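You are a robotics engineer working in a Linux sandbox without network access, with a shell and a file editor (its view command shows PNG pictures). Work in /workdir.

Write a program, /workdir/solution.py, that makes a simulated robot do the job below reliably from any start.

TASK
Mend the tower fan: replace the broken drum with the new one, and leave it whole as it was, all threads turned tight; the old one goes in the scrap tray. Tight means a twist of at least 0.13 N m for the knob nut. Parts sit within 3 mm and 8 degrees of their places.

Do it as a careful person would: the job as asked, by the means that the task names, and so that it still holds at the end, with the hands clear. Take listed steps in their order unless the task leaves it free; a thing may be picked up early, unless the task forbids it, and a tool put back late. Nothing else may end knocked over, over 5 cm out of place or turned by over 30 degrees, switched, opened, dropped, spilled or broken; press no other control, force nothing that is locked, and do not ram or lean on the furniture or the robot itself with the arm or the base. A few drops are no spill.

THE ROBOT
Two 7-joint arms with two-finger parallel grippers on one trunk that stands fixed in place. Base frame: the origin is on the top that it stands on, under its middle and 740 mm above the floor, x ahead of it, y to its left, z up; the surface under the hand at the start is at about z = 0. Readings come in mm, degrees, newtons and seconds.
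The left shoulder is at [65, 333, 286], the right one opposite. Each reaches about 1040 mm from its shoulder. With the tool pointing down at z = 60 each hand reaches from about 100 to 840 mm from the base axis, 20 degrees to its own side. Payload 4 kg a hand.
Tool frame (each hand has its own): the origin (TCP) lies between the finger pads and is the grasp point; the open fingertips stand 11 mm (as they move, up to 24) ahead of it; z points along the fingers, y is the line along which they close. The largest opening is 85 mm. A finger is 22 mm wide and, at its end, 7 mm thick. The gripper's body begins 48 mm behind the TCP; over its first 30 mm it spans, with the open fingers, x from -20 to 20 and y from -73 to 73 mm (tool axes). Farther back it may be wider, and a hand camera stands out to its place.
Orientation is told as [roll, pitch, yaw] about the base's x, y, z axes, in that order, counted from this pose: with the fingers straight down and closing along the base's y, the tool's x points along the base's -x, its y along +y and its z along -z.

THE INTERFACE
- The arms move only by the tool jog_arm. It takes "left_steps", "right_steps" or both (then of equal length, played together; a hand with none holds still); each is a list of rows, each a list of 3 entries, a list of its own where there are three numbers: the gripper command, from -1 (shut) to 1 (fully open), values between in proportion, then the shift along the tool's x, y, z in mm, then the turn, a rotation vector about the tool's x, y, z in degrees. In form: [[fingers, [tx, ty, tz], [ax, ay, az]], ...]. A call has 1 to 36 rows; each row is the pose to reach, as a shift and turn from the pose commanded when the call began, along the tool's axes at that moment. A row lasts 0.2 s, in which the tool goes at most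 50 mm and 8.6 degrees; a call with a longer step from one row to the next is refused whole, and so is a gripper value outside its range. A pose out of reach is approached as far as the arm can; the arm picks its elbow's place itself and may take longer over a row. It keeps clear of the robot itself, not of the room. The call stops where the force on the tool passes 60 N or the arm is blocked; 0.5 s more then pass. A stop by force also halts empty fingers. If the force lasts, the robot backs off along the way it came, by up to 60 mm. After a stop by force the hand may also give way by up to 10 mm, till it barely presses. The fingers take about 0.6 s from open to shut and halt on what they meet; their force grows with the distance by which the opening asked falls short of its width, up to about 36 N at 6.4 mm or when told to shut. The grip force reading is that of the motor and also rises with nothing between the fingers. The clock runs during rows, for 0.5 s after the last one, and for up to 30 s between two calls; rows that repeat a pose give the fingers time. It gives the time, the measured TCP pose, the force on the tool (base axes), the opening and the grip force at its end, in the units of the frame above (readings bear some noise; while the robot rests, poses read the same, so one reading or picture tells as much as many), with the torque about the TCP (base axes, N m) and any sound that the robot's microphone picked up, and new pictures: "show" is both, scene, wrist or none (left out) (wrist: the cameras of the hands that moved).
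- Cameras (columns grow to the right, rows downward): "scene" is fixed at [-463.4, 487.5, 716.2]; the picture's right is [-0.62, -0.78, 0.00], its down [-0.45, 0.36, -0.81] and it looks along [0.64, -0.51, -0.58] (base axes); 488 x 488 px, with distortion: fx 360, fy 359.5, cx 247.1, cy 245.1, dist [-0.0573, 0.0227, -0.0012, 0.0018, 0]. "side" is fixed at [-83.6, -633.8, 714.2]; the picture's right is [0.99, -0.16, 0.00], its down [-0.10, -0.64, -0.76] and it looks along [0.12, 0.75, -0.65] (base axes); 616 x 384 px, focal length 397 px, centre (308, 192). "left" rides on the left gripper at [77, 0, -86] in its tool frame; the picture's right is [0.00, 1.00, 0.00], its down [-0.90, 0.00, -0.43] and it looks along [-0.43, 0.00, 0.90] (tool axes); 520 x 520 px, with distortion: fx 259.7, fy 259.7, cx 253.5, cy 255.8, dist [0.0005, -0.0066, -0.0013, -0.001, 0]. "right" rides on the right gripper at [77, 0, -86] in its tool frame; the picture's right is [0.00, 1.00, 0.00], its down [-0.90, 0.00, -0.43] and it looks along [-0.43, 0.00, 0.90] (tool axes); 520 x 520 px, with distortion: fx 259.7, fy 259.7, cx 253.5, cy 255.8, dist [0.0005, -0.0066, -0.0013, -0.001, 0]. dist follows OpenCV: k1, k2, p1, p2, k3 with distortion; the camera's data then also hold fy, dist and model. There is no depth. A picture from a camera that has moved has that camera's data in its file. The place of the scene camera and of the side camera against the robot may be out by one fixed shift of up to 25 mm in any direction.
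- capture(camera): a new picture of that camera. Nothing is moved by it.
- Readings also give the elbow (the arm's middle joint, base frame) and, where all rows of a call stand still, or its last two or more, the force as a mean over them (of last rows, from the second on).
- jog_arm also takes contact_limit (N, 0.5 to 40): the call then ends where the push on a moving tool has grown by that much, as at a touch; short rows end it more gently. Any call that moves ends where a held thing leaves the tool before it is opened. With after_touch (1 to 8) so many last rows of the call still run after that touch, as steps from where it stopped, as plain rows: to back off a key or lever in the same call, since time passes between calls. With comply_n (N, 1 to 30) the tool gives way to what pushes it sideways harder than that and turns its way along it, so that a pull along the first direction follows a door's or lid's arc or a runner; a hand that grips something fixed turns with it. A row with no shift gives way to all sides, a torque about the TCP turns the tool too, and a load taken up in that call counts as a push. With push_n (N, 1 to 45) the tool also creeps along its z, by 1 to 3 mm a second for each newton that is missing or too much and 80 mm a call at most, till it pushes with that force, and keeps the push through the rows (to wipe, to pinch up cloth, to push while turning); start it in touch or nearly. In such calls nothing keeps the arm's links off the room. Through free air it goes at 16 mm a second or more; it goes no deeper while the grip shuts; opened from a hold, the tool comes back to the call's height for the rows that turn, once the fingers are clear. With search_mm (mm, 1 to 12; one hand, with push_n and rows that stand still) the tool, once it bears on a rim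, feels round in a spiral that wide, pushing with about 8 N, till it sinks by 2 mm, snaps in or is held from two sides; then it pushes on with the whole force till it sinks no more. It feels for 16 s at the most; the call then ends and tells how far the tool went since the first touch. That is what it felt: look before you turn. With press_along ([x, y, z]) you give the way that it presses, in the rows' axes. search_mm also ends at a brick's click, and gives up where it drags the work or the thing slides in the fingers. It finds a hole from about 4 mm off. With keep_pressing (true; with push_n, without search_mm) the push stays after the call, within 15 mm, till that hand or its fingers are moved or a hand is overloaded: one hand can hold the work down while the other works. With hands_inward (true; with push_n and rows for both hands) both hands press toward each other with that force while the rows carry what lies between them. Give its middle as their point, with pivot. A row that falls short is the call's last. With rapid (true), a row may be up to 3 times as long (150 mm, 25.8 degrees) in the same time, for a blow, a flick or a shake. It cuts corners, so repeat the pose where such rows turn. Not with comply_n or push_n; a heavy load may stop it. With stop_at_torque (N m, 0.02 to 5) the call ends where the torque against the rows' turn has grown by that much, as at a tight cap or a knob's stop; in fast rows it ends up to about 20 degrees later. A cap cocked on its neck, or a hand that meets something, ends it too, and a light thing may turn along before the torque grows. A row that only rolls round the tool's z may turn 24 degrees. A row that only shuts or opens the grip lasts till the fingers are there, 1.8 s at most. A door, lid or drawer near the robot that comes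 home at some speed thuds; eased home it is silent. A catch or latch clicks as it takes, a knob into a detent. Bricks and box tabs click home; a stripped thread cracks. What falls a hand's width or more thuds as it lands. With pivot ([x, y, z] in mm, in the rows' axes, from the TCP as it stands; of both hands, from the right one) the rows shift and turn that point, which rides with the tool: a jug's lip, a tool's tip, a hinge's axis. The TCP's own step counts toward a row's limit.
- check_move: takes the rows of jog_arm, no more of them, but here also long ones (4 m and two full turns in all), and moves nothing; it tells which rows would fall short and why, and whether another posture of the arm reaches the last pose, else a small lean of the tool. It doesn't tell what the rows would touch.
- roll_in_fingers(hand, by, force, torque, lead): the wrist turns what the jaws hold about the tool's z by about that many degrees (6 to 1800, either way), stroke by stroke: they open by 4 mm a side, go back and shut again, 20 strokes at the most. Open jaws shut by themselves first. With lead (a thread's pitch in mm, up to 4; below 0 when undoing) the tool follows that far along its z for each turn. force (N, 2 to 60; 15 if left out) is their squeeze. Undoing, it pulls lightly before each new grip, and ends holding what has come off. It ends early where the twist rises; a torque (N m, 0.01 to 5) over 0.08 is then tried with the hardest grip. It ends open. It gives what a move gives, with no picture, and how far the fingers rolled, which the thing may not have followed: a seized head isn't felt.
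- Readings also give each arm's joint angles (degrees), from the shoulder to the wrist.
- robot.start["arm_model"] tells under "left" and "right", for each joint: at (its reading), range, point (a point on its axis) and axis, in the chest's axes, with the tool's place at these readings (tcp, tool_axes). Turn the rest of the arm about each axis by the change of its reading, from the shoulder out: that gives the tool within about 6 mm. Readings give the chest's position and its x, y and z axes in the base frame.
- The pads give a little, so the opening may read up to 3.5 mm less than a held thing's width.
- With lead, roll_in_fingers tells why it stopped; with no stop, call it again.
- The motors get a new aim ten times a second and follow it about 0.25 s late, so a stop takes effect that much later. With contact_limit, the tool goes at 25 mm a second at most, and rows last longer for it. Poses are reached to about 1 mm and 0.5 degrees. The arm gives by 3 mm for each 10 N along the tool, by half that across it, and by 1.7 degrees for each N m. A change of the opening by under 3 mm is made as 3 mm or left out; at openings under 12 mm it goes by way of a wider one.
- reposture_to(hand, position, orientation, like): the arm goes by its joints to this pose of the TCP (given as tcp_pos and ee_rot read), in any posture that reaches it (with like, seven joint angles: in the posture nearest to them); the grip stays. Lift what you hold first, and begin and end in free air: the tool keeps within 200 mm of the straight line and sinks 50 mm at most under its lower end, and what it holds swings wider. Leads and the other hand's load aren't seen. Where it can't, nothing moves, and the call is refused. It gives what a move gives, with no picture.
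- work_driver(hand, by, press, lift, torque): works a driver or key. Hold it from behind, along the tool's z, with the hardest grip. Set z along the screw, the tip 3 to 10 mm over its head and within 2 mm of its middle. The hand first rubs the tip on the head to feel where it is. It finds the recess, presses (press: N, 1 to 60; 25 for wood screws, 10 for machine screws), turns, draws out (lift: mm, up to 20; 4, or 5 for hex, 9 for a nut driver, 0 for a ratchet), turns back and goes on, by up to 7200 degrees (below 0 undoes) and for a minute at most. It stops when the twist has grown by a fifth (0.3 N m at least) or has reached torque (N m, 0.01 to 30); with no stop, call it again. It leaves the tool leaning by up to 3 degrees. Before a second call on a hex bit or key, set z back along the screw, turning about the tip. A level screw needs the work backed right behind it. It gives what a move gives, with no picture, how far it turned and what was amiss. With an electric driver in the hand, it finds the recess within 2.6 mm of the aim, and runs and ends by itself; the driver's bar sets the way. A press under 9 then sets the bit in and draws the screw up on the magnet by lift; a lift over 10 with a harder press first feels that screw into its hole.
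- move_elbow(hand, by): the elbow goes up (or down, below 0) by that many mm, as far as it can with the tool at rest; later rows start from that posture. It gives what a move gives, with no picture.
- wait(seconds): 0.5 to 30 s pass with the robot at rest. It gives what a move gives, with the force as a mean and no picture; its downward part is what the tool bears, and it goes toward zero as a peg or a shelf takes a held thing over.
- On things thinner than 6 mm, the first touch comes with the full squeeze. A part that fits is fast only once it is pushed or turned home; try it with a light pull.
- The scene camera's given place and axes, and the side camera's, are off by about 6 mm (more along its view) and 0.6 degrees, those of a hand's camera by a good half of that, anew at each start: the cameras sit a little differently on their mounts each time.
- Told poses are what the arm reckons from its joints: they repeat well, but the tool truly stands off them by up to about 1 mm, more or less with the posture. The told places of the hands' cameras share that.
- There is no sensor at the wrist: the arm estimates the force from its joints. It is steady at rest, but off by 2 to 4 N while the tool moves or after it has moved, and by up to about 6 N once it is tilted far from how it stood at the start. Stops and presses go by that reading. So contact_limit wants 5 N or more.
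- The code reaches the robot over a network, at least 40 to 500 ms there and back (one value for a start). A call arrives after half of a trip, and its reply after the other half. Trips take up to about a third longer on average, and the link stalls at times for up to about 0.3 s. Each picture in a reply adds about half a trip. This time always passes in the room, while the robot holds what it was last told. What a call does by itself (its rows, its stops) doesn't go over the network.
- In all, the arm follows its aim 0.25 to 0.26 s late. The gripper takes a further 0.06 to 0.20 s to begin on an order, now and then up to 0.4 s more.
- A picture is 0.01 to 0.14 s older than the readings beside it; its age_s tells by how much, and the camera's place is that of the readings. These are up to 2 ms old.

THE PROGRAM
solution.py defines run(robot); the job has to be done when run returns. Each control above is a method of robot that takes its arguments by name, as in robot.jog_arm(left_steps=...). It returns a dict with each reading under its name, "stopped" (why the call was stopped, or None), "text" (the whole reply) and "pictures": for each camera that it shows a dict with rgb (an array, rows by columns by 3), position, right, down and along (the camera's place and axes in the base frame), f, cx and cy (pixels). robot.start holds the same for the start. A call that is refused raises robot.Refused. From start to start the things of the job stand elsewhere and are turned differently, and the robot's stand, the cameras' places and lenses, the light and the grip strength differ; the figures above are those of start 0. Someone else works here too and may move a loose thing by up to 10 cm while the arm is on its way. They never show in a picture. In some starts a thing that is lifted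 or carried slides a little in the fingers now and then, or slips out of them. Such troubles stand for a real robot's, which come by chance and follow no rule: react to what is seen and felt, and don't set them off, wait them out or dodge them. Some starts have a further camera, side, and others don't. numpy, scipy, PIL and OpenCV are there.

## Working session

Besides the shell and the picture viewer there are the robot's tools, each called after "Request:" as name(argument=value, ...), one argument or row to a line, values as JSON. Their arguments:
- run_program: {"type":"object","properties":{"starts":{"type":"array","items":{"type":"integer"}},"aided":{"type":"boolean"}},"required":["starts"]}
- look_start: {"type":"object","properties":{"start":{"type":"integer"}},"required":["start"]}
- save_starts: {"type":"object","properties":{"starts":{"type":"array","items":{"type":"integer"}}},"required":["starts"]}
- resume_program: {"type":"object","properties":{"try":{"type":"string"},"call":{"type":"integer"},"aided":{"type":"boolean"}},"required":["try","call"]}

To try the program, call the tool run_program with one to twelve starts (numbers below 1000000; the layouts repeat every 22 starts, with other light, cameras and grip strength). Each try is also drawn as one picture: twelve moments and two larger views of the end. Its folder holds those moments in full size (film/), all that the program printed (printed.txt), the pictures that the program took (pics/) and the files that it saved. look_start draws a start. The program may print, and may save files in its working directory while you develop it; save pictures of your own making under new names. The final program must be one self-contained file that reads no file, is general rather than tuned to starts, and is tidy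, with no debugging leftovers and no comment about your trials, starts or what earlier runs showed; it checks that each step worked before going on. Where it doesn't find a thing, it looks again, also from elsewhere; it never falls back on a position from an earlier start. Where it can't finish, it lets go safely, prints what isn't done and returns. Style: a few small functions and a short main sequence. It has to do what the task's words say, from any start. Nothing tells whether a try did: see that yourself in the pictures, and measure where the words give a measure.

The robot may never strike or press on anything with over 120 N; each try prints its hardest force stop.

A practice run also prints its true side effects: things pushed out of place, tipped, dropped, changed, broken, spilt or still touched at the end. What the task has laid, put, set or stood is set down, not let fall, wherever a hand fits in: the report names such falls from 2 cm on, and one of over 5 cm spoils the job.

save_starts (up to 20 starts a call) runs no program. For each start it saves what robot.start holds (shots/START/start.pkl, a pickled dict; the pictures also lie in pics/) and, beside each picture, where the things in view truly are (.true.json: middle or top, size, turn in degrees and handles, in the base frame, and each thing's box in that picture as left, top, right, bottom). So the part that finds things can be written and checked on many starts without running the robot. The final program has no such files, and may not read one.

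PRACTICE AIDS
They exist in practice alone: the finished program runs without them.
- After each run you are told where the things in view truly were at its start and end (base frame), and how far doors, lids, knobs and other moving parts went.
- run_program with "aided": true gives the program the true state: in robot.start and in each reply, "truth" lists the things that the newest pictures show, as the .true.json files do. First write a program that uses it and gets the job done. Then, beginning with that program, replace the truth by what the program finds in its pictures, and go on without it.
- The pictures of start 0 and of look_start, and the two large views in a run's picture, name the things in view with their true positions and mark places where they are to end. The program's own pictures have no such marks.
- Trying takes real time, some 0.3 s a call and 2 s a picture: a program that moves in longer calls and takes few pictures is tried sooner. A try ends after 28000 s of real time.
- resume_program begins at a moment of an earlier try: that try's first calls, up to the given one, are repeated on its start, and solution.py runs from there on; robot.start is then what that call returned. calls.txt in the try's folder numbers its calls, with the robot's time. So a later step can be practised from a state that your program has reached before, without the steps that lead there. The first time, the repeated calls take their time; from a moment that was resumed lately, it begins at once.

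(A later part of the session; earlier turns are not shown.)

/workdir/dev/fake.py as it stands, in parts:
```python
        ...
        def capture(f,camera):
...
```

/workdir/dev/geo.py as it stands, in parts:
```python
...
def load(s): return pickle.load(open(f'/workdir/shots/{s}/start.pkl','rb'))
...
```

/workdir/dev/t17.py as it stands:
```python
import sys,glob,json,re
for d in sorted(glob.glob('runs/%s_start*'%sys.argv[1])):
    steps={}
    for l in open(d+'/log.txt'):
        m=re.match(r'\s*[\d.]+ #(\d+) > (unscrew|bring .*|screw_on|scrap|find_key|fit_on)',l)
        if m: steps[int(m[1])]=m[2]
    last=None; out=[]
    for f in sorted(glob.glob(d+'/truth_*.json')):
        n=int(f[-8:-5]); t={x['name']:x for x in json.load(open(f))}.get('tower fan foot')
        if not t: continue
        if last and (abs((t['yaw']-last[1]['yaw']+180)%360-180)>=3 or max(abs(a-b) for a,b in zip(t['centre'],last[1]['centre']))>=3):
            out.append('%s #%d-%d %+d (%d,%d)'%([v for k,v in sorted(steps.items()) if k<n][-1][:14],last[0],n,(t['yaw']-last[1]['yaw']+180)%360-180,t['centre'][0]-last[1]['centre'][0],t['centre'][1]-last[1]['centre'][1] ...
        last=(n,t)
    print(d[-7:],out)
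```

```bash
cd /workdir; cat dev/src/a_see.py; cat dev/kn; ls runs | tail -5; ls runs/*036* | head -30
```

```text
"""Mend the tower fan: take it apart, swap the broken drum for the new one, and put it together.

Lengths are in mm and angles in degrees. A pose is a 4 x 4 matrix in the base frame.
"""
from collections import deque
from contextlib import suppress

import cv2
import numpy as np
from numpy.linalg import inv, norm
from scipy.optimize import least_squares
from scipy.spatial.transform import Rotation

OUTLINE = 120       # points sought along an outline
ROD_TOP = 148       # height of the tip of the fan's rod
KNOB_SEAT = 138     # height of the tight knob nut
THREAD = 2160       # the turn that takes it from the start of its thread to its seat, at 1 mm a turn
SNUG = 150          # within this turn of its seat the knob nut may be stiff
FIRM = 26           # the push (N) that keeps the fan from turning under the hardest twist
GENTLE = 11         # the push while the twist is felt; under more, the fingers would slide down on to the plate
TIGHT = 0.26        # the twist (N m) that counts as tight: 0.13 and the noise of its reading
HOME = 2.4          # a part that stands less than this over its seat is home
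SEEN = 0.25         # the score from which a view counts as showing a thing
TRUST = 0.15        # the benefit of the doubt for the place where it was last seen
ATTEMPTS = 6        # how often a step is tried
UPPER_ARM, FOREARM, WRIST = 420.8, 314.3, 309.5
GIVE = 0.55         # how far the aim lies beyond the tool for each newton of push
BLOCKED = 100       # the cost from which a pose is impossible
HOVER = 70          # from how far back the hand looks at what it is about to take
HEADINGS = np.arange(0, 360, 10)


class Trouble(Exception):
    """A step did not work."""


class NoWay(Trouble):
    """A hand finds no free way to where it should go."""


# ---------------------------------------------------------------- geometry

def frame(pos=(0, 0, 0), yaw=0.0, pitch=0.0):
    """Pose(s) at pos whose x axis is raised by pitch and then turned about the vertical by yaw."""
    x, y, z, a, b = np.broadcast_arrays(*np.moveaxis(np.asarray(pos, float), -1, 0),
                                        np.radians(yaw), np.radians(pitch))
    ca, sa, cb, sb, o = np.cos(a), np.sin(a), np.cos(b), np.sin(b), 0 * a
    cells = [ca * cb, -sa, -ca * sb, x, sa * cb, ca, -sa * sb, y, sb, o, cb, z, o, o, o, o + 1]
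    return np.stack(cells, -1).reshape(x.shape + (4, 4))


def tool(pos, heading, pitch=0.0):
    """Tool pose(s), fingers down: the camera stands out toward heading, and pitch raises it."""
    return frame(pos, heading, pitch) @ np.diag([1.0, -1.0, -1.0, 1.0])


def nudge(step):
    """The pose of a shift and a rotation vector."""
    pose = frame(step[:3])
    pose[:3, :3] = Rotation.from_rotvec(step[3:], degrees=True).as_matrix()
    return pose


def raised(pose, height):
    return frame((0, 0, height)) @ pose


def carried(pose, points):
    """Points given in the frame of the pose(s), in the base frame."""
    return points @ np.swapaxes(pose[..., :3, :3], -1, -2) + pose[..., None, :3, 3]


def bearing(vector):
    return np.degrees(np.arctan2(vector[..., 1], vector[..., 0]))


def wrap(angle):
    return (angle + 180) % 360 - 180


def apart(a, b):
    """How far apart two poses are, seen from above."""
    return norm(a[..., :2, 3] - b[..., :2, 3], axis=-1)


def lattice(centre, reach, step):
    """Points on a level grid round centre."""
    line = np.arange(-(reach // step), reach // step + 1) * step
    x, y = (v.ravel() for v in np.meshgrid(line, line))
    return (np.c_[x, y, 0 * x] + centre)[np.hypot(x, y) <= reach]


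def lathe(profile, box=(0, 0)):
    """Points on rings of (radius, height); box moves the four quarters apart to a rounded box."""
    a = np.radians(np.arange(3.75, 360, 7.5))
    rim = np.c_[np.cos(a), np.sin(a)]
    return np.vstack([np.c_[r * rim + np.sign(rim) * box, 0 * a + z] for r, z in profile])


class Thing:
    """A convex thing with its origin in the middle of its underside."""

    def __init__(self, name, colour, profile, box=(0, 0), bore=None, seat=None, grip=None, body=None):
        self.name = name
        self.colour, self.body = colour, body or colour     # the colour of its edges, and of all of it
        self.points = lathe(profile, box)
        self.radius, self.height = norm(self.points[:, :2], axis=1).max(), self.points[:, 2].max()
        self.round, self.oblong, self.tall = not any(box), box[0] != box[1], self.height > 40
        self.play = 0.25 if self.round else 0.1             # how near its outline colours are sampled
        self.bore = bore and lathe([(bore, self.height)])   # the rim of the hole in its top
        self.seat = seat                                    # its height in the fan
        self.grip = grip                                    # the TCP's height over its origin
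        self.stances = [frame()] + [frame((self.height / 2, 0, self.radius), pitch=90)] * int(self.tall)
        self.pose, self.lost = None, True

    def lies(self):
        return self.pose[2, 2] < 0.5

    def grasps(self, pitch):
        """Tool poses all round the thing, in its own frame."""
        if self.lies():
            share = 0.62 if abs(pitch) <= 90 else 0.38
            return tool((0, 0, share * self.height), HEADINGS, pitch) @ frame((0, 0, -12))
        return tool((0, 0, self.grip + abs(pitch) / (-15 if self.tall else 25)), HEADINGS, pitch)

    def put(self, pose):
        """Note a pose that was seen; of those that look alike, the one nearest to the last."""
        if self.pose is not None:
            alike = pose @ frame(yaw=np.arange(0, 360, 1 if self.round else 180 if self.oblong else 90))
            if pose[2, 2] < 0.5:
                alike = np.array([pose, pose @ tool((0, 0, self.height), 0)])
            pose = alike[norm((alike - self.pose) * (1, 1, 0, 1), axis=(1, 2)).argmin()]
        self.pose, self.lost = pose, False


# ---------------------------------------------------------------- pictures

def colour_masks(rgb):
    """Colour classes, judged against the green of the bench so that the light doesn't matter."""
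    rgb = rgb + 4
    r, g, b = np.moveaxis(rgb, -1, 0)
    greenish = (g > 1.25 * r) & (g > 1.03 * b) & (g > 25)
    bench = np.median(rgb[greenish], 0) if greenish.mean() > 0.02 else np.float32([52, 96, 76])
    r, light, b = np.moveaxis(np.log(rgb / bench), -1, 0)
    red = r - light
    blue = b - light - red / 2
    hue = np.degrees(np.arctan2(blue, red - 0.55))      # the same for a colour and its highlights
    grey = (red > 0.33) & (red < 0.95) & (abs(blue) < 0.2)
    masks = {"green": (red < 0.33) & (abs(blue) < 0.11),
             "white": grey & (light > -0.25), "dark": grey & (light < 0.15),
             "teal": (blue > 0.12) & (hue > 147), "blue": (blue > 0.2) & (hue > 105) & (hue < 147),
             "red": (red > 0.95) & (hue > -52), "brown": (blue < -0.22) & (hue < -52)}
    masks["grey and teal"] = grey | masks["teal"]
    return {name: mask.astype(np.float32) for name, mask in masks.items()}


class View:
    """A picture with its camera; mount is the correction of the camera's told place, if known."""

    def __init__(self, picture, mount=None):
        self.picture, self.exact = picture, mount is not None
        self.rgb = cv2.GaussianBlur(np.float32(picture["rgb"]), (0, 0), 0.85)
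        self.masks = colour_masks(self.rgb)
        told = frame(picture["position"])
        told[:3, :3] = np.c_[picture["right"], picture["down"], picture["along"]]
        self.camera = told @ mount if self.exact else told

    def project(self, points, step=np.eye(4)):
        """Pixels of base-frame points; step is a change of the camera's place."""
        p, to_camera = self.picture, inv(self.camera @ step)
        seen = points @ to_camera[:3, :3].T + to_camera[:3, 3]
        x, y = np.moveaxis(np.clip(seen[..., :2] / np.maximum(seen[..., 2:], 1), -1.6, 1.6), -1, 0)
        k1, k2, p1, p2, k3 = p.get("dist", np.zeros(5))
        r2 = x * x + y * y
        gain = 1 + r2 * (k1 + r2 * (k2 + r2 * k3))
        u = x * gain + 2 * p1 * x * y + p2 * (r2 + 2 * x * x)
        v = y * gain + 2 * p2 * x * y + p1 * (r2 + 2 * y * y)
        return np.stack([p["f"] * u + p["cx"], p.get("fy", p["f"]) * v + p["cy"]], -1)

    def shows(self, colour, pixels):
        """How far each pixel of a table of pixels has the colour (0 outside the picture)."""
        return cv2.remap(self.masks[colour], np.float32(pixels), None, cv2.INTER_LINEAR)

    def match(self, thing, poses, play=0.25):
        """For each pose: along how much of its outline the thing's colour meets that of the ground."""
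        pixels = self.project(carried(poses, thing.points[::3]))
        middle = (pixels.max(1, keepdims=True) + pixels.min(1, keepdims=True)) / 2
        a = np.radians(np.arange(10, 370, 45))
        corners = (pixels @ np.array([np.cos(a), np.sin(a)])).argmax(1)
        rim = np.take_along_axis(pixels, corners[..., None], 1) - middle
        rim = np.concatenate([rim, (rim + np.roll(rim, 1, 1)) / 2], 1)
        inside, outside = middle + (1 - play) * rim, middle + (1 + play) * rim
        ground = self.shows("green", outside) + self.shows("red", outside) * (thing.colour != "red")
        if poses[0, 2, 3] > 100:        # on top of the fan any other colour will do
            ground = 1 - self.shows(thing.colour, outside)
        return (self.shows(thing.body, inside) * ground).mean(1)

    def edges(self, points, colour, pose, reach, hole, step):
        """Seek the outline of the points within reach pixels of where the pose puts it.

        Gives the outline's points, and its normals and pixels, where an edge was found.
        """
        pixels = self.project(carried(pose, points), step)
        hull = cv2.convexHull(np.float32(pixels), returnPoints=False)[:, 0]
        hull = np.r_[hull, hull[0]]
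        run = np.r_[0, np.cumsum(norm(np.diff(pixels[hull], axis=0), axis=1))]
        stops = np.linspace(0, run[-1], int(np.clip(run[-1], 20, OUTLINE)), endpoint=False)
        points = np.stack([np.interp(stops, run, c) for c in points[hull].T], 1)
        at = self.project(carried(pose, points), step)
        normal = (np.roll(at, -1, 0) - np.roll(at, 1, 0))[:, ::-1] * ((-1, 1) if hole else (1, -1))
        normal /= norm(normal, axis=1, keepdims=True) + 1e-9
        steps = np.arange(-reach - 2.5, reach + 2.6, 0.5)
        lines = np.float32(at[:, None] + steps[:, None] * normal[:, None])
        rgb = cv2.remap(self.rgb, lines, None, cv2.INTER_CUBIC, borderMode=cv2.BORDER_REPLICATE)
        change = rgb[:, :-4] - rgb[:, 4:]
        contrast = np.maximum(change.mean(2), 0) if hole else norm(change, axis=2)
        before, here, after = contrast[:, 2:-4], contrast[:, 3:-3], contrast[:, 4:-2]
        own = self.shows(colour, lines)
        score = here * (here > before) * (here >= after) * own[:, :-10] * (1 - 0.7 * own[:, 10:])
        best = np.arange(len(at)), score.argmax(1)
        fine = (before - after)[best] / np.minimum((before - 2 * here + after)[best], -1e-3) / 4
        at = at + (steps[5:-5][best[1]] + fine)[:, None] * normal
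        found = score[best] > 5
        return points[found], normal[found], at[found]

    def locate(self, thing, pose, shift, turn=0):
        """Fit a thing's pose; gives it, and the share of the outline that was found."""
        doubt = 0 if self.exact else 3
        _, poses, shares = fit([self], [thing], [pose], [(0, 0, doubt, 0, 0, 0), (*shift, 0, 0, turn)])
        return poses[0], shares[0]


def fit(views, things, poses, slack):
    """Fit the cameras' common mount and the things' poses to the things' outlines.

    slack holds, for the mount and then for each thing, its play in three shifts and three turns.
    Gives the mount, the poses and, for each thing, the share of its outline that was found.
    """
    slack = np.array(slack, float)
    outlines = [(i, t.points, False) for i, t in enumerate(things)]
    outlines += [(i, t.bore, True) for i, t in enumerate(things) if t.bore is not None]

    def unpack(x):
        steps = np.zeros(slack.shape)
        steps[slack > 0] = x * slack[slack > 0]
        return nudge(steps[0]), [frame(pose[:3, 3]) @ nudge(step) @ frame(-pose[:3, 3]) @ pose
                                 for pose, step in zip(poses, steps[1:])]

    def misses(x):
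        mount, now = unpack(x)
        return [(normal * (view.project(carried(now[i], points), mount) - at)).sum(1)
                for i, view, points, normal, at in found]

    x = np.zeros((slack > 0).sum())
    for reach in (12, 6, 3, 2):
        mount, now = unpack(x)
        found = [(i, view, *view.edges(points, things[i].colour, now[i], reach, hole, mount))
                 for i, points, hole in outlines if reach < 12 or not hole for view in views]
        x = least_squares(lambda x: np.concatenate(misses(x) + [x]), x, bounds=(-2.5, 2.5),
                          loss="cauchy", f_scale=reach / 4, max_nfev=15).x
    shares = np.reshape([(abs(m) < 1).sum() / OUTLINE for m in misses(x)], (len(outlines), -1))
    return (*unpack(x), shares.mean(1)[:len(things)])
#!/bin/bash
awk -v a=$3 -v b=$4 '{n=substr($2,2)+0; if(n>=a&&n<=b)print}' runs/$1_start$2/log.txt | grep -E "jog_|holds" | sed -E 's/.*#([0-9]+) +jog_ . ([0-9]+) (\{[^}]*\})? *\((\[[^]]*\]), \[[^,]*,[^,]*,([^]]*)\]\) -> \[[^,]*,[^,]*,([^]]*)\] \[[^,]*,[^,]*,([^]]*)\] F \[[^,]*,[^,]*,([^]]*)\] Tz ([^ ]*) w ([^ ]*) q \[[^]]*\] *(STOP)?.*/#\1 n\2 \3 turn\5 z\6 yaw\7 Fz\8 T \9/; s/stop_at_torque/sat/; s/ cpu.*//'
036_start128
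036_start129
036_start130
036_start131
036_start138
runs/036_start116:
calls.txt
film
film.png
log.txt
pics
printed.txt
solution.py
truth_009.json
truth_012.json
truth_015.json
truth_023.json
truth_027.json
truth_030.json
truth_033.json
truth_036.json
truth_040.json
truth_092.json
truth_093.json
truth_095.json
truth_098.json
truth_103.json
truth_106.json
truth_110.json
truth_112.json
truth_122.json
truth_127.json
truth_130.json
truth_135.json
truth_137.json
```

```bash
cd /workdir; dev/kn 036 126 30 60; sed -n 30,50p runs/036_start126/log.txt | cut -c1-260; python3 dev/t17.py 036
```

```text
#31 n6 {'contact_limit': 8} turn 0.0 z 209.8 yaw 94.6 Fz 1.5 T 0.03
#32 n9 {'contact_limit': 8} turn -0.0 z 169.3 yaw 94.6 Fz 0.9 T -0.04
#33 n1  turn -0.0 z 165.4 yaw 94.7 Fz 0.8 T -0.05
#35 n1  turn 0.0 z 165.3 yaw 94.7 Fz 1.7 T -0.09
#36 n3 {'push_n': 26} turn 0.0 z 164.1 yaw 94.6 Fz 24.7 T 0.01
#37 n27 {'push_n': 26} turn -160.0 z 162.0 yaw -105.4 Fz 25.4 T -0.17
#38 n1  turn 0.0 z 164.8 yaw -105.2 Fz 1.2 T -0.11
#39 n1  turn 0.0 z 164.5 yaw -105.2 Fz 0.9 T -0.07
#40 n13  turn 160.0 z 164.8 yaw 94.7 Fz 2.0 T -0.01
#41 n1  turn 0.0 z 166.1 yaw 95.0 Fz -0.3 T 0.0
#42 n1  turn 0.0 z 166.3 yaw 95.0 Fz 0.0 T -0.03
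#43 n24 {'push_n': 9} turn -300.0 z 167.0 yaw 34.7 Fz 10.4 T -0.02
#44 n1  turn 0.0 z 167.3 yaw 34.8 Fz -3.8 T -0.05
#45 n1  turn 0.0 z 167.1 yaw 34.7 Fz 0.1 T -0.04
#46 n24  turn 300.0 z 169.5 yaw 94.7 Fz 0.5 T -0.08
#47 n1  turn 0.0 z 167.2 yaw 94.9 Fz 2.1 T -0.11
#48 n1  turn 0.0 z 167.5 yaw 95.0 Fz 1.2 T -0.14
#49 n24 {'push_n': 9} turn -300.0 z 168.0 yaw 34.6 Fz 8.1 T -0.17
#50 n1  turn -0.0 z 168.1 yaw 34.6 Fz -3.5 T -0.12
#51 n1  turn 0.0 z 168.1 yaw 34.7 Fz 1.5 T -0.1
#52 n24  turn 300.0 z 170.8 yaw 94.7 Fz 0.7 T -0.06
#53 n1  turn 0.0 z 167.3 yaw 94.9 Fz 1.3 T -0.19
#54 n1  turn 0.0 z 167.5 yaw 94.9 Fz 1.6 T -0.2
#55 n24 {'push_n': 9} turn -300.0 z 167.8 yaw 35.0 Fz 9.1 T -0.12
#56 n1  turn -0.0 z 167.9 yaw 35.0 Fz -4.5 T -0.12
#57 n1  turn 0.0 z 167.8 yaw 35.0 Fz 0.4 T -0.09
#58 n24  turn 300.0 z 170.4 yaw 94.5 Fz 2.5 T -0.08
#59 n1  turn 0.0 z 168.2 yaw 94.6 Fz 0.5 T -0.05
#60 n1  turn 0.0 z 168.1 yaw 94.7 Fz 0.5 T -0.07
  15.4 #12 = choose_worker right [-85.3, 214.7] cpu 0.0
  15.4 #12 = route right 10 rows to [70.0, 437.0, 280.0, 145.0, 0.0] cost [0.0, 0.0, 0.0, 0.0] z [306, 299, 291, 280] cpu 0.5
  19.6 #14    jog_ r 10  ([255.3, 154.6, 132.3], [14.0, -22.0, -64.0]) -> [211.5, 80.8, 280.3] [0.1, -0.1, 34.7] F [0.0, 0.7, 1.0] Tz 0.1 w 85.3 q [60, 20, -13, 88, 4, 73, 141]  ['head pan, tilt: [12.1, 68.8]']
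  19.6 #15    capture right
  19.6 #15    fit [('fan', '[209.0, 76.0, 0.0] y73.3 t0.0', 0.7)] dz-3.0
  19.6 #15 = weigh fan 0.57 cpu 0.1
  19.6 #15 = sight fan True [209.0, 76.0, 0.0] y73.3 t0.0 TRUE [214.0, 76.0] z0.0 y-106.0 t0 cpu 0.1
  19.6 #15 = route right 12 rows to [70.0, 433.0, 220.0, 55.0, 0.0] cost [0.0, 0.0, 0.0, 0.0] z [265, 250, 235, 220] cpu 0.7
  23.5 #17    jog_ r 12  ([4.6, -2.1, 60.1], [0.0, 0.0, 90.0]) -> [209.1, 75.8, 219.9] [0.1, -0.3, -55.4] F [0.0, -0.7, 1.2] Tz -0.03 w 85.3 q [75, 22, 7, 96, -3, 62, 58]  ['head pan, tilt: [12.1, 68.8]']
  23.5 #18    capture right
  23.5 #18    fit [('fan', '[215.5, 80.0, 0.0] y73.5 t0.0', 0.72)] dz-2.8
  23.5 #18 = weigh fan 0.55 cpu 0.1
  23.5 #18 = sight fan True [215.5, 80.0, 0.0] y73.5 t0.0 TRUE [214.0, 76.0] z0.0 y-106.0 t0 cpu 0.1
  23.5 #18 > stand_by left 
  23.5 #18 = route left 7 rows to [-10.0, 380.0, 390.0, -90.0, 0.0] cost [0.0, 0.0, 0.1] z [326, 360, 390] cpu 0.5
  27.0 #20    jog_ l 7  ([-40.1, -49.9, -126.8], [7.0, -24.0, -29.0]) -> [434.5, 264.5, 390.6] [-0.2, -0.1, 80.0] F [-0.8, 1.3, -2.1] Tz -0.1 w 85.3 q [33, 9, 29, 82, -4, 90, 95]  ['head pan, tilt: [12.1, 68.8]']
  27.0 #20 = route right 14 rows to [69.0, 439.0, 280.0, -45.0, 0.0] cost [0.0, 0.0, 0.0, 0.0, 0.0] z [228, 241, 254, 267, 280] cpu 0.5
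  31.1 #22    jog_ r 14  ([-0.4, 7.6, -60.0], [0.0, 0.0, 100.0]) -> [215.1, 80.8, 279.7] [0.0, 0.0, -155.3] F [-0.5, 1.1, 0.9] Tz -0.08 w 85.3 q [88, 20, 27, 89, -9, 73, -35]  ['head pan, tilt: [12.1, 68.8]']
  31.1 #23    capture right
  31.1 #23    fit [('fan', '[219.1, 72.8, 0.0] y73.4 t0.0', 0.72)] dz-2.4
  31.1 #23 = weigh fan 0.59 cpu 0.1
tart116 ['unscrew #40-92 +8 (0,1)', 'fit_on #264-347 -10 (0,3)']
tart122 ['fit_on #249-319 -3 (1,1)']
tart123 ['unscrew #31-84 +1 (1,-3)']
tart124 []
tart125 ['fit_on #250-364 -6 (-2,0)']
tart126 ['unscrew #34-86 +100 (1,1)', 'fit_on #237-303 -3 (-1,1)']
tart127 ['unscrew #36-118 +9 (2,2)', 'fit_on #290-398 -7 (-1,0)']
tart128 ['fit_on #302-424 -5 (1,0)']
tart129 ['fit_on #236-340 -3 (-3,0)']
tart130 ['unscrew #39-158 +3 (1,1)', 'fit_on #319-470 -1 (-1,-3)']
tart131 ['fit_on #295-404 -6 (0,0)']
tart138 ['unscrew #42-94 +4 (1,0)', 'fit_on #271-344 -5 (2,1)']
```

View /workdir/runs/036_start126/film.png

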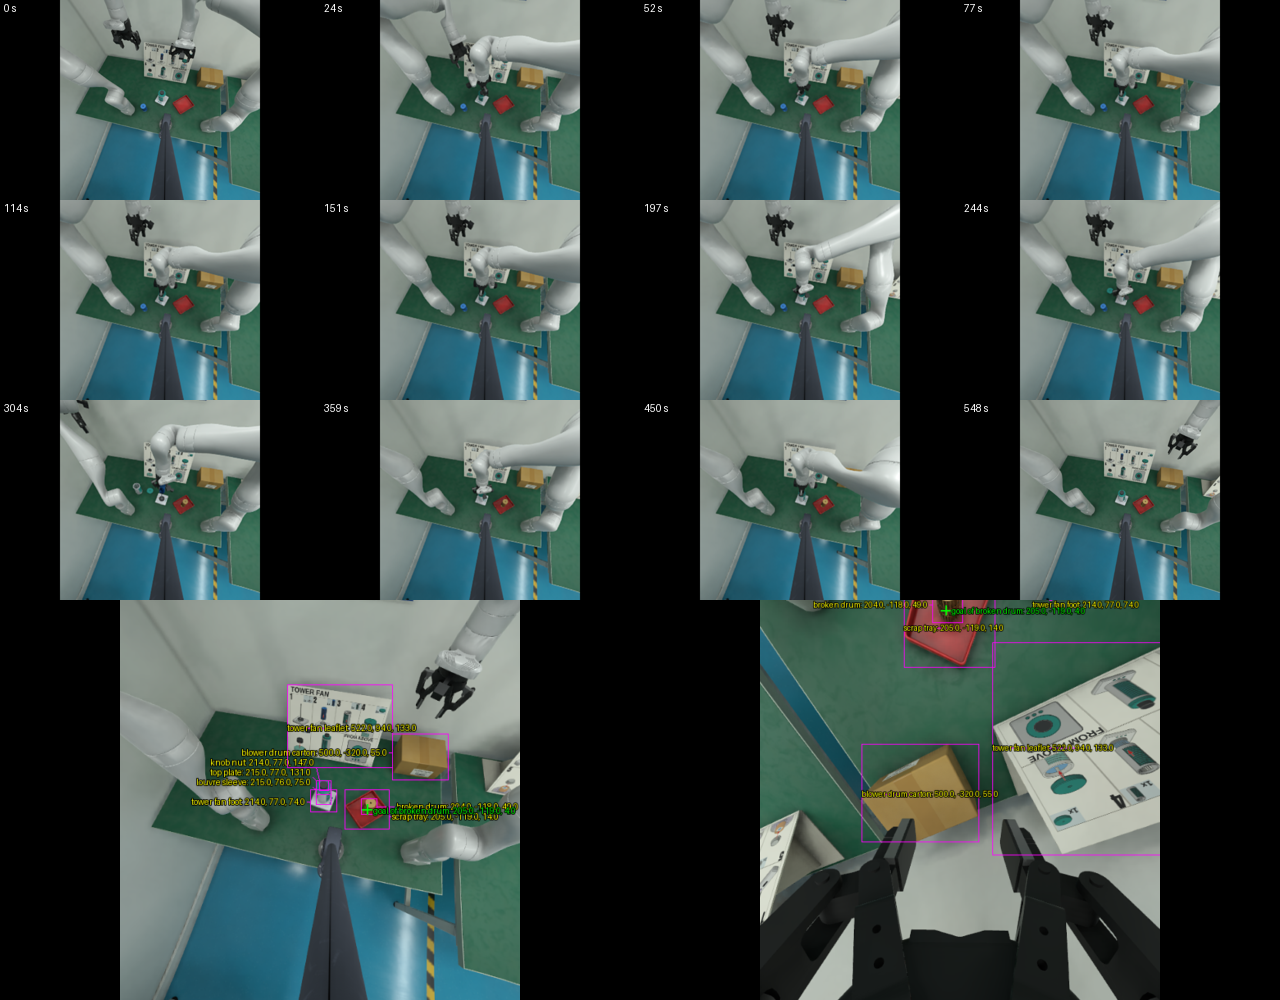

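```bash
cd /workdir; cat dev/x_twist.py; echo ------; cat dev/x_nip.py; echo ------; cat dev/wrap.py; sed -n 30,45p runs/036_start126/calls.txt | cut -c1-200; cat runs/036_start126/truth_033.json | head -c 1500
```

```text
# practice only: twist against the seat with several pushes, tips clear
def run(robot):
    job = Job(robot); job.persist(job.begin); arm = job.worker; low, high = job.stroke
    def truth():
        robot.capture(camera=arm.name); T = _T["truth"]; return np.array([T["tower fan foot"]["yaw"], T["knob nut"]["yaw"]])
    def trial(tag, push, n=7, sign=-1):
        a = truth(); job.regrip(arm, job.knob, (low + high) / 2 + trial.k * 17 - job.heading()); trial.k = (trial.k + 1) % 5
        z0 = arm.pose[2, 3]; r0 = arm.torque[2]; arm.jog([arm.row()] * 3, push_n=push); rest = arm.torque[2]; tw = []
        for _ in range(n):
            arm.roll(sign * 4, 6, push_n=push); tw.append(arm.torque[2] - rest)
        _log("RES", tag, "push", push, "rest %.2f %.2f" % (r0, rest), _r(tw, 2), "sink %.1f Fz %.0f" % (z0 - arm.pose[2, 3], arm.force[2]), "fan,knob", wrap(truth() - a))
    trial.k = 0
    job.take_knob((low + high) / 2)
    for push in (10, 14): trial("seat", push)
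    for _ in range(2):
        job.regrip(arm, job.knob, low - job.heading()); job.turn_knob(100, True)
    job.sight(job.fan, job.room.look(arm.name), job.fan.pose[:3, 3]); job.place_stack()
    for push in (14, 14, 14): trial("loose", push, 5)
    for _ in range(4):
        a = truth(); job.regrip(arm, job.knob, high - job.heading()); h = job.heading(); arm.jog([arm.row()] * 3, push_n=14)
        stopped = arm.roll(max(low - h, -160), 6, push_n=14, stop_at_torque=0.3)
        _log("RES stroke turned %.0f" % (h - job.heading()), bool(stopped), "fan,knob", wrap(truth() - a))
        if stopped: break
    for push in (14, 18): trial("again", push)
    job.let_go(arm, job.knob)
------

# practice only: true knob turn round the last steps
def _yaws(job, tag):
    job.room.robot.capture(camera=job.worker.name); T = _T["truth"]
    _log("YAW", tag, "undone %.0f" % job.undone, "fan", T["tower fan foot"]["yaw"], T["tower fan foot"]["centre"][:2], "knob", T["knob nut"]["yaw"], "twist %.2f base %.2f z %.1f" % (job.worker.twist, np.mean(job.worker.idle), job.worker.pose[2, 3]))
_h0, _k0 = Job.holds, Job.turn_knob
def _holds(self):
    _yaws(self, "before"); r = _h0(self); _yaws(self, "after %s" % r); return r
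def _turn(self, angle, push=0, **k):
    r = _k0(self, angle, push, **k)
    if push == FIRM and angle < 0: _yaws(self, "nip")
    return r
Job.holds, Job.turn_knob = _holds, _turn
------


# ======== development wrapper (not part of the final program) ========
import time as _time, json as _json, traceback as _tb, pickle as _pk
_LOG=open('log.txt','w'); _T={'t':0,'n':0,'truth':{},'cpu':0}
_NAMES={'fan':'tower fan foot','scrap tray':'scrap tray','broken drum':'broken drum','new drum':'drum','sleeve':'louvre sleeve','top plate':'top plate','knob nut':'knob nut'}
def _log(*a): print('%6.1f #%d'%(_T['t'],_T['n']),*a,file=_LOG,flush=True)
def _r(v,n=1): return np.round(np.asarray(v,float),n).tolist()
def _p(P): return None if P is None else '%s y%.1f t%.1f'%(_r(P[:3,3]),bearing(P[:3,0]),np.degrees(np.arccos(min(1,abs(P[2,2])))))
def _tr(t):
    x=_T['truth'].get(_NAMES[t.name])
    return '' if not x else 'TRUE %s z%s y%s t%s'%(x['centre'][:2],x['foot_top_z'][0],x['yaw'],x['tilt'])
class _Proxy:
    def __init__(s,r): s._r=r; s.start=r.start; s.Refused=r.Refused; _T['truth'].update({t['name']:t for t in r.start.get('truth',[]) if 'centre' in t})
    def __getattr__(s,n):
        f=getattr(s._r,n)
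        def g(**k):
            r=f(**k); _T['n']+=1; _T['t']=r.get('time',_T['t'])
            if n=='capture':
                _T['truth'].update({t['name']:t for t in r.get('truth',[]) if 'centre' in t}); _log('   capture',k['camera'])
                if 'truth' in r: _json.dump(r['truth'],open('truth_%03d.json'%_T['n'],'w'))
            elif n=='check_move':
                if 'short' in r['text']: _log('   CHECK',r['text'][:260])
            else:
                h=k.get('hand') or ('left' if 'left_steps' in k else 'right'); rows=k.get(h+'_steps',[])
                ex=[l for l in r['text'].split('\n') if not l.startswith(('left_','right_','time','chest','left joints','right joints','stopped'))]
                _log('  ',n[:4],h[0],len(rows),{a:b for a,b in k.items() if a[-5:]!='steps' and a not in('show','hand')} or '',(_r(rows[-1][1]),_r(rows[-1][2],0)) if rows else '','->',r[h+'_tcp_pos'],r[h+'_ee_rot'],'F',r[h+'_force'],'Tz',r[h+'_wrist_torque'][2],'w',r[h+'_width'],'q',np.round(r[h+'_joint angles']).astype(int).tolist(),'STOP '+r['stopped'][:110] if r['stopped'] else '',ex or '')
            return r
        return g
def _wrap(cls,name,after=None):
    f=getattr(cls,name)
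    def g(s,*a,**k):
        if not after: _log('>',name,*[getattr(x,'name',getattr(x,'__name__','')) for x in a])
        t=_time.process_time()
        try: r=f(s,*a,**k)
        except Trouble as e: (getattr(e,'seen',0) or _log('! TROUBLE in',name,e)); e.seen=1; raise
        if after: _log('=',name,after(s,a,r),'cpu %.1f'%(_time.process_time()-t))
        return r
    setattr(cls,name,g)
_fit=fit
def fit(views,things,poses,*a,**k):
    r=_fit(views,things,poses,*a,**k); _log('   fit',[(t.name,_p(p),round(float(c),2)) for t,p,c in zip(things,*r[1:])],'' if views[0].exact else 'dz%.1f'%r[0][2,3]); return r
for _n in _STEPS: 
    for _c in(Job,Room):
        if hasattr(_c,_n): _wrap(_c,_n)
_wrap(Job,'sight',lambda s,a,r:'%s %s %s %s'%(a[0].name,bool(r),_p(a[0].pose),_tr(a[0])))
_wrap(Job,'weigh',lambda s,a,r:'%s %.2f'%(a[0].name,r[0]))
_wrap(Job,'holds',lambda s,a,r:'%s undone %.0f'%(r,s.undone))
_wrap(Job,'comes_off',lambda s,a,r:'%s undone %.0f'%(r,s.undone))
_wrap(Job,'lower',lambda s,a,r:'%s %.1f'%(a[0].held.name,r))
for _m in('hold','watch_slide'): _wrap(Job,_m,lambda s,a,r:'%s %s inhand %s %s'%(a[0].held.name,_p(a[0].pose@a[0].in_hand),_p(a[0].in_hand),_tr(a[0].held)))
_wrap(Job,'plan',lambda s,a,r:'%s cost %.1f %s %s'%(a[0].name,r[0],r[1] and r[1].name,_p(r[2])))
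_wrap(Job,'choose_worker',lambda s,a,r:'%s %s'%(s.worker.name,_r(s.stroke)))
_wrap(Job,'calibrate',lambda s,a,r:'%s %s %s %s'%(_r(s.worker.mount[:3,3]),_r(Rotation.from_matrix(s.worker.mount[:3,:3]).as_rotvec(degrees=True),2),_p(s.fan.pose),_tr(s.fan)))
_wrap(Room,'route',lambda s,a,r:'%s %d rows to %s cost %s z %s'%(a[0].name,len(r),_r(a[0].polar(a[1]),0),_r(s.cost(a[0],r[::-3][::-1],a[0].width,en_route=True)),np.round(r[::-3,2,3][::-1]).astype(int).tolist()))
_run=run
def run(robot):
    t=_time.time()
    try: _run(_Proxy(robot))
    except Exception: _log(_tb.format_exc()); print(_tb.format_exc()[-300:])
    _log('END real %.0f cpu %.0f'%(_time.time()-t,_time.process_time()))
30 39.1 s capture
31 41.0 s jog_arm
32 43.4 s jog_arm
33 44.1 s jog_arm
34 44.2 s capture
35 45.4 s jog_arm
36 46.6 s jog_arm
37 52.5 s jog_arm
38 54.2 s jog_arm
39 55.9 s jog_arm
40 59.0 s jog_arm
41 59.8 s jog_arm
42 61.2 s jog_arm
43 69.7 s jog_arm
44 70.4 s jog_arm
45 71.8 s jog_armcat: runs/036_start126/truth_033.json: No such file or directory
```

```bash
cd /workdir; cp solution.py dev/solution_dev_036.py; python3 -c "
import json
for n in ('034',):
    for t in json.load(open('runs/036_start126/truth_%s.json'%n)): print({k:t[k] for k in t if k in('name','centre','yaw','tilt')})
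"; cat > solution.py <<'E'
def run(robot):
    r = robot.capture(camera="right")
    for t in r["truth"]:
        if t["name"] in ("tower fan foot", "knob nut", "top plate", "louvre sleeve"): print(t["name"], t["centre"], t["yaw"])
E
```

```text
{'name': 'tower fan foot', 'centre': [214.0, 76.0, 74.0], 'yaw': -106.0, 'tilt': 0}
{'name': 'drum', 'centre': [95.0, 201.0, 45.0], 'yaw': -176.0, 'tilt': 0}
{'name': 'louvre sleeve', 'centre': [214.0, 76.0, 75.0], 'yaw': -106.0, 'tilt': 0}
{'name': 'top plate', 'centre': [214.0, 76.0, 131.0], 'yaw': -106.0, 'tilt': 0}
{'name': 'knob nut', 'centre': [214.0, 76.0, 147.0], 'yaw': -106.0, 'tilt': 0}
{'name': 'broken drum', 'centre': [214.0, 76.0, 76.0], 'yaw': -106.0, 'tilt': 0}
{'name': 'scrap tray', 'yaw': 133.0}
{'name': 'scrap tray', 'centre': [205.0, -119.0, 14.0], 'yaw': 133.0, 'tilt': 0}
{'name': 'tower fan leaflet', 'centre': [522.0, 94.0, 133.0], 'yaw': -89.0, 'tilt': 0}
```

Request:
resume_program(
  try="036_start126",
  call=37,
  aided=true,
)

```text
start 126: the program ran to its end; ended at 53 s after 1 calls; force stops 0; side effects: tw top is still touched; tw knob is still touched; picture: runs/037_start126/film.png
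truly, at the start (base frame, mm): tower fan foot middle [214.0, 76.0, 74.0], turned -106.0 degrees; drum middle [95.0, 201.0, 45.0], turned -176.0 degrees; louvre sleeve middle [214.0, 76.0, 75.0], turned -106.0 degrees; top plate middle [214.0, 76.0, 131.0], turned -106.0 degrees; knob nut middle [214.0, 76.0, 147.0], turned -106.0 degrees; broken drum middle [214.0, 76.0, 76.0], turned -106.0 degrees; scrap tray top [205.0, -119.0, 4.0], turned 133.0 degrees; tower fan leaflet middle [522.0, 94.0, 133.0], turned -89.0 degrees; scrap tray middle [205.0, -119.0, 14.0], turned 133.0 degrees; blower drum carton middle [500.0, -320.0, 55.0], turned -88.0 degrees
truly, at the end (base frame, mm): tower fan foot middle [215.0, 76.0, 74.0], turned -106.0 degrees; drum middle [95.0, 201.0, 45.0], turned -176.0 degrees; louvre sleeve middle [215.0, 76.0, 75.0], turned -105.0 degrees; top plate middle [215.0, 76.0, 131.0], turned -41.0 degrees; knob nut middle [215.0, 76.0, 147.0], turned 48.0 degrees; scrap tray top [205.0, -119.0, 4.0], turned 133.0 degrees; scrap tray middle [205.0, -119.0, 14.0], turned 133.0 degrees; tower fan leaflet middle [522.0, 94.0, 133.0], turned -89.0 degrees
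tower fan foot [215.0, 76.0, 74.0] -106.0
louvre sleeve [215.0, 76.0, 75.0] -105.0
top plate [215.0, 76.0, 131.0] -41.0
knob nut [215.0, 76.0, 147.0] 48.0
```

Request:
resume_program(
  try="036_start126",
  call=43,
  aided=true,
)

```text
start 126: the program ran to its end; ended at 70 s after 1 calls; force stops 0; side effects: tw knob is still touched; picture: runs/038_start126/film.png
truly, at the start (base frame, mm): tower fan foot middle [214.0, 76.0, 74.0], turned -106.0 degrees; drum middle [95.0, 201.0, 45.0], turned -176.0 degrees; louvre sleeve middle [214.0, 76.0, 75.0], turned -106.0 degrees; top plate middle [214.0, 76.0, 131.0], turned -106.0 degrees; knob nut middle [214.0, 76.0, 147.0], turned -106.0 degrees; broken drum middle [214.0, 76.0, 76.0], turned -106.0 degrees; scrap tray top [205.0, -119.0, 4.0], turned 133.0 degrees; tower fan leaflet middle [522.0, 94.0, 133.0], turned -89.0 degrees; scrap tray middle [205.0, -119.0, 14.0], turned 133.0 degrees; blower drum carton middle [500.0, -320.0, 55.0], turned -88.0 degrees
truly, at the end (base frame, mm): tower fan foot middle [214.0, 75.0, 74.0], turned -106.0 degrees; drum middle [95.0, 201.0, 45.0], turned -176.0 degrees; louvre sleeve middle [214.0, 75.0, 75.0], turned -105.0 degrees; top plate middle [215.0, 74.0, 131.0], turned -41.0 degrees; knob nut middle [214.0, 75.0, 148.0], turned -12.0 degrees; broken drum middle [214.0, 75.0, 76.0], turned -106.0 degrees; scrap tray top [205.0, -119.0, 4.0], turned 133.0 degrees; scrap tray middle [205.0, -119.0, 14.0], turned 133.0 degrees; tower fan leaflet middle [522.0, 94.0, 133.0], turned -89.0 degrees
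tower fan foot [214.0, 75.0, 74.0] -106.0
louvre sleeve [214.0, 75.0, 75.0] -105.0
top plate [215.0, 74.0, 131.0] -41.0
knob nut [214.0, 75.0, 148.0] -12.0
```

```bash
cd /workdir; dev/kn 036 126 60 95
```

```text
#60 n1  turn 0.0 z 168.1 yaw 94.7 Fz 0.5 T -0.07
#61 n24 {'push_n': 9} turn -300.0 z 168.5 yaw 34.5 Fz 8.5 T -0.12
#62 n1  turn -0.0 z 168.8 yaw 34.6 Fz -4.0 T -0.1
#63 n1  turn 0.0 z 168.8 yaw 34.6 Fz 1.8 T -0.14
#64 n24  turn 300.0 z 171.4 yaw 94.7 Fz 0.9 T -0.05
#65 n1  turn 0.0 z 169.4 yaw 95.0 Fz 1.2 T -0.02
#66 n1  turn 0.0 z 169.2 yaw 95.0 Fz 1.6 T 0.12
#67 n24 {'push_n': 9} turn -300.0 z 169.6 yaw 34.6 Fz 9.5 T -0.04
#68 n1  turn 0.0 z 169.6 yaw 34.7 Fz -2.8 T -0.06
#69 n1  turn 0.0 z 169.5 yaw 34.7 Fz 2.6 T -0.03
#70 n24  turn 300.0 z 171.8 yaw 94.8 Fz 0.3 T -0.1
#71 n1  turn 0.0 z 170.6 yaw 94.8 Fz 1.6 T 0.05
#72 n1  turn 0.0 z 170.6 yaw 94.8 Fz 0.6 T 0.04
#73 n24 {'push_n': 9} turn -300.0 z 170.8 yaw 34.7 Fz 8.0 T -0.19
#74 n1  turn -0.0 z 171.8 yaw 34.8 Fz -0.9 T -0.21
#75 n1  turn 0.0 z 173.0 yaw 34.8 Fz 1.6 T -0.18
#76 n24  turn 300.0 z 172.5 yaw 94.8 Fz 2.0 T 0.09
#77 n1  turn 0.0 z 171.1 yaw 94.9 Fz 0.7 T 0.03
#78 n1  turn 0.0 z 171.5 yaw 94.9 Fz 1.8 T 0.03
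#79 n24 {'push_n': 9} turn -300.0 z 171.4 yaw 35.0 Fz 11.4 T -0.03
#80 n1  turn 0.0 z 173.6 yaw 34.8 Fz 0.7 T -0.07
#81 n1  turn 0.0 z 173.5 yaw 34.8 Fz 1.6 T -0.11
#82 n24  turn 300.0 z 173.6 yaw 94.7 Fz 1.3 T -0.13
#83 n1  turn -0.0 z 171.2 yaw 94.7 Fz 0.7 T -0.1
#84 n1  turn 0.0 z 171.7 yaw 94.7 Fz 1.9 T -0.1
#85 n24 {'push_n': 9} turn -300.0 z 162.0 yaw 34.3 Fz 8.6 T -0.56
#88 n6  turn 0.0 z 187.6 yaw 34.9 Fz 1.6 T -0.12
#91 n7  turn 24.0 z 68.8 yaw 11.2 Fz 1.7 T 0.07
#94 n1  turn 0.0 z 52.6 yaw 10.9 Fz 2.6 T -0.07
#95 n9 {'contact_limit': 7} turn 0.0 z 23.6 yaw 10.9 Fz 4.1 T -0.03
```

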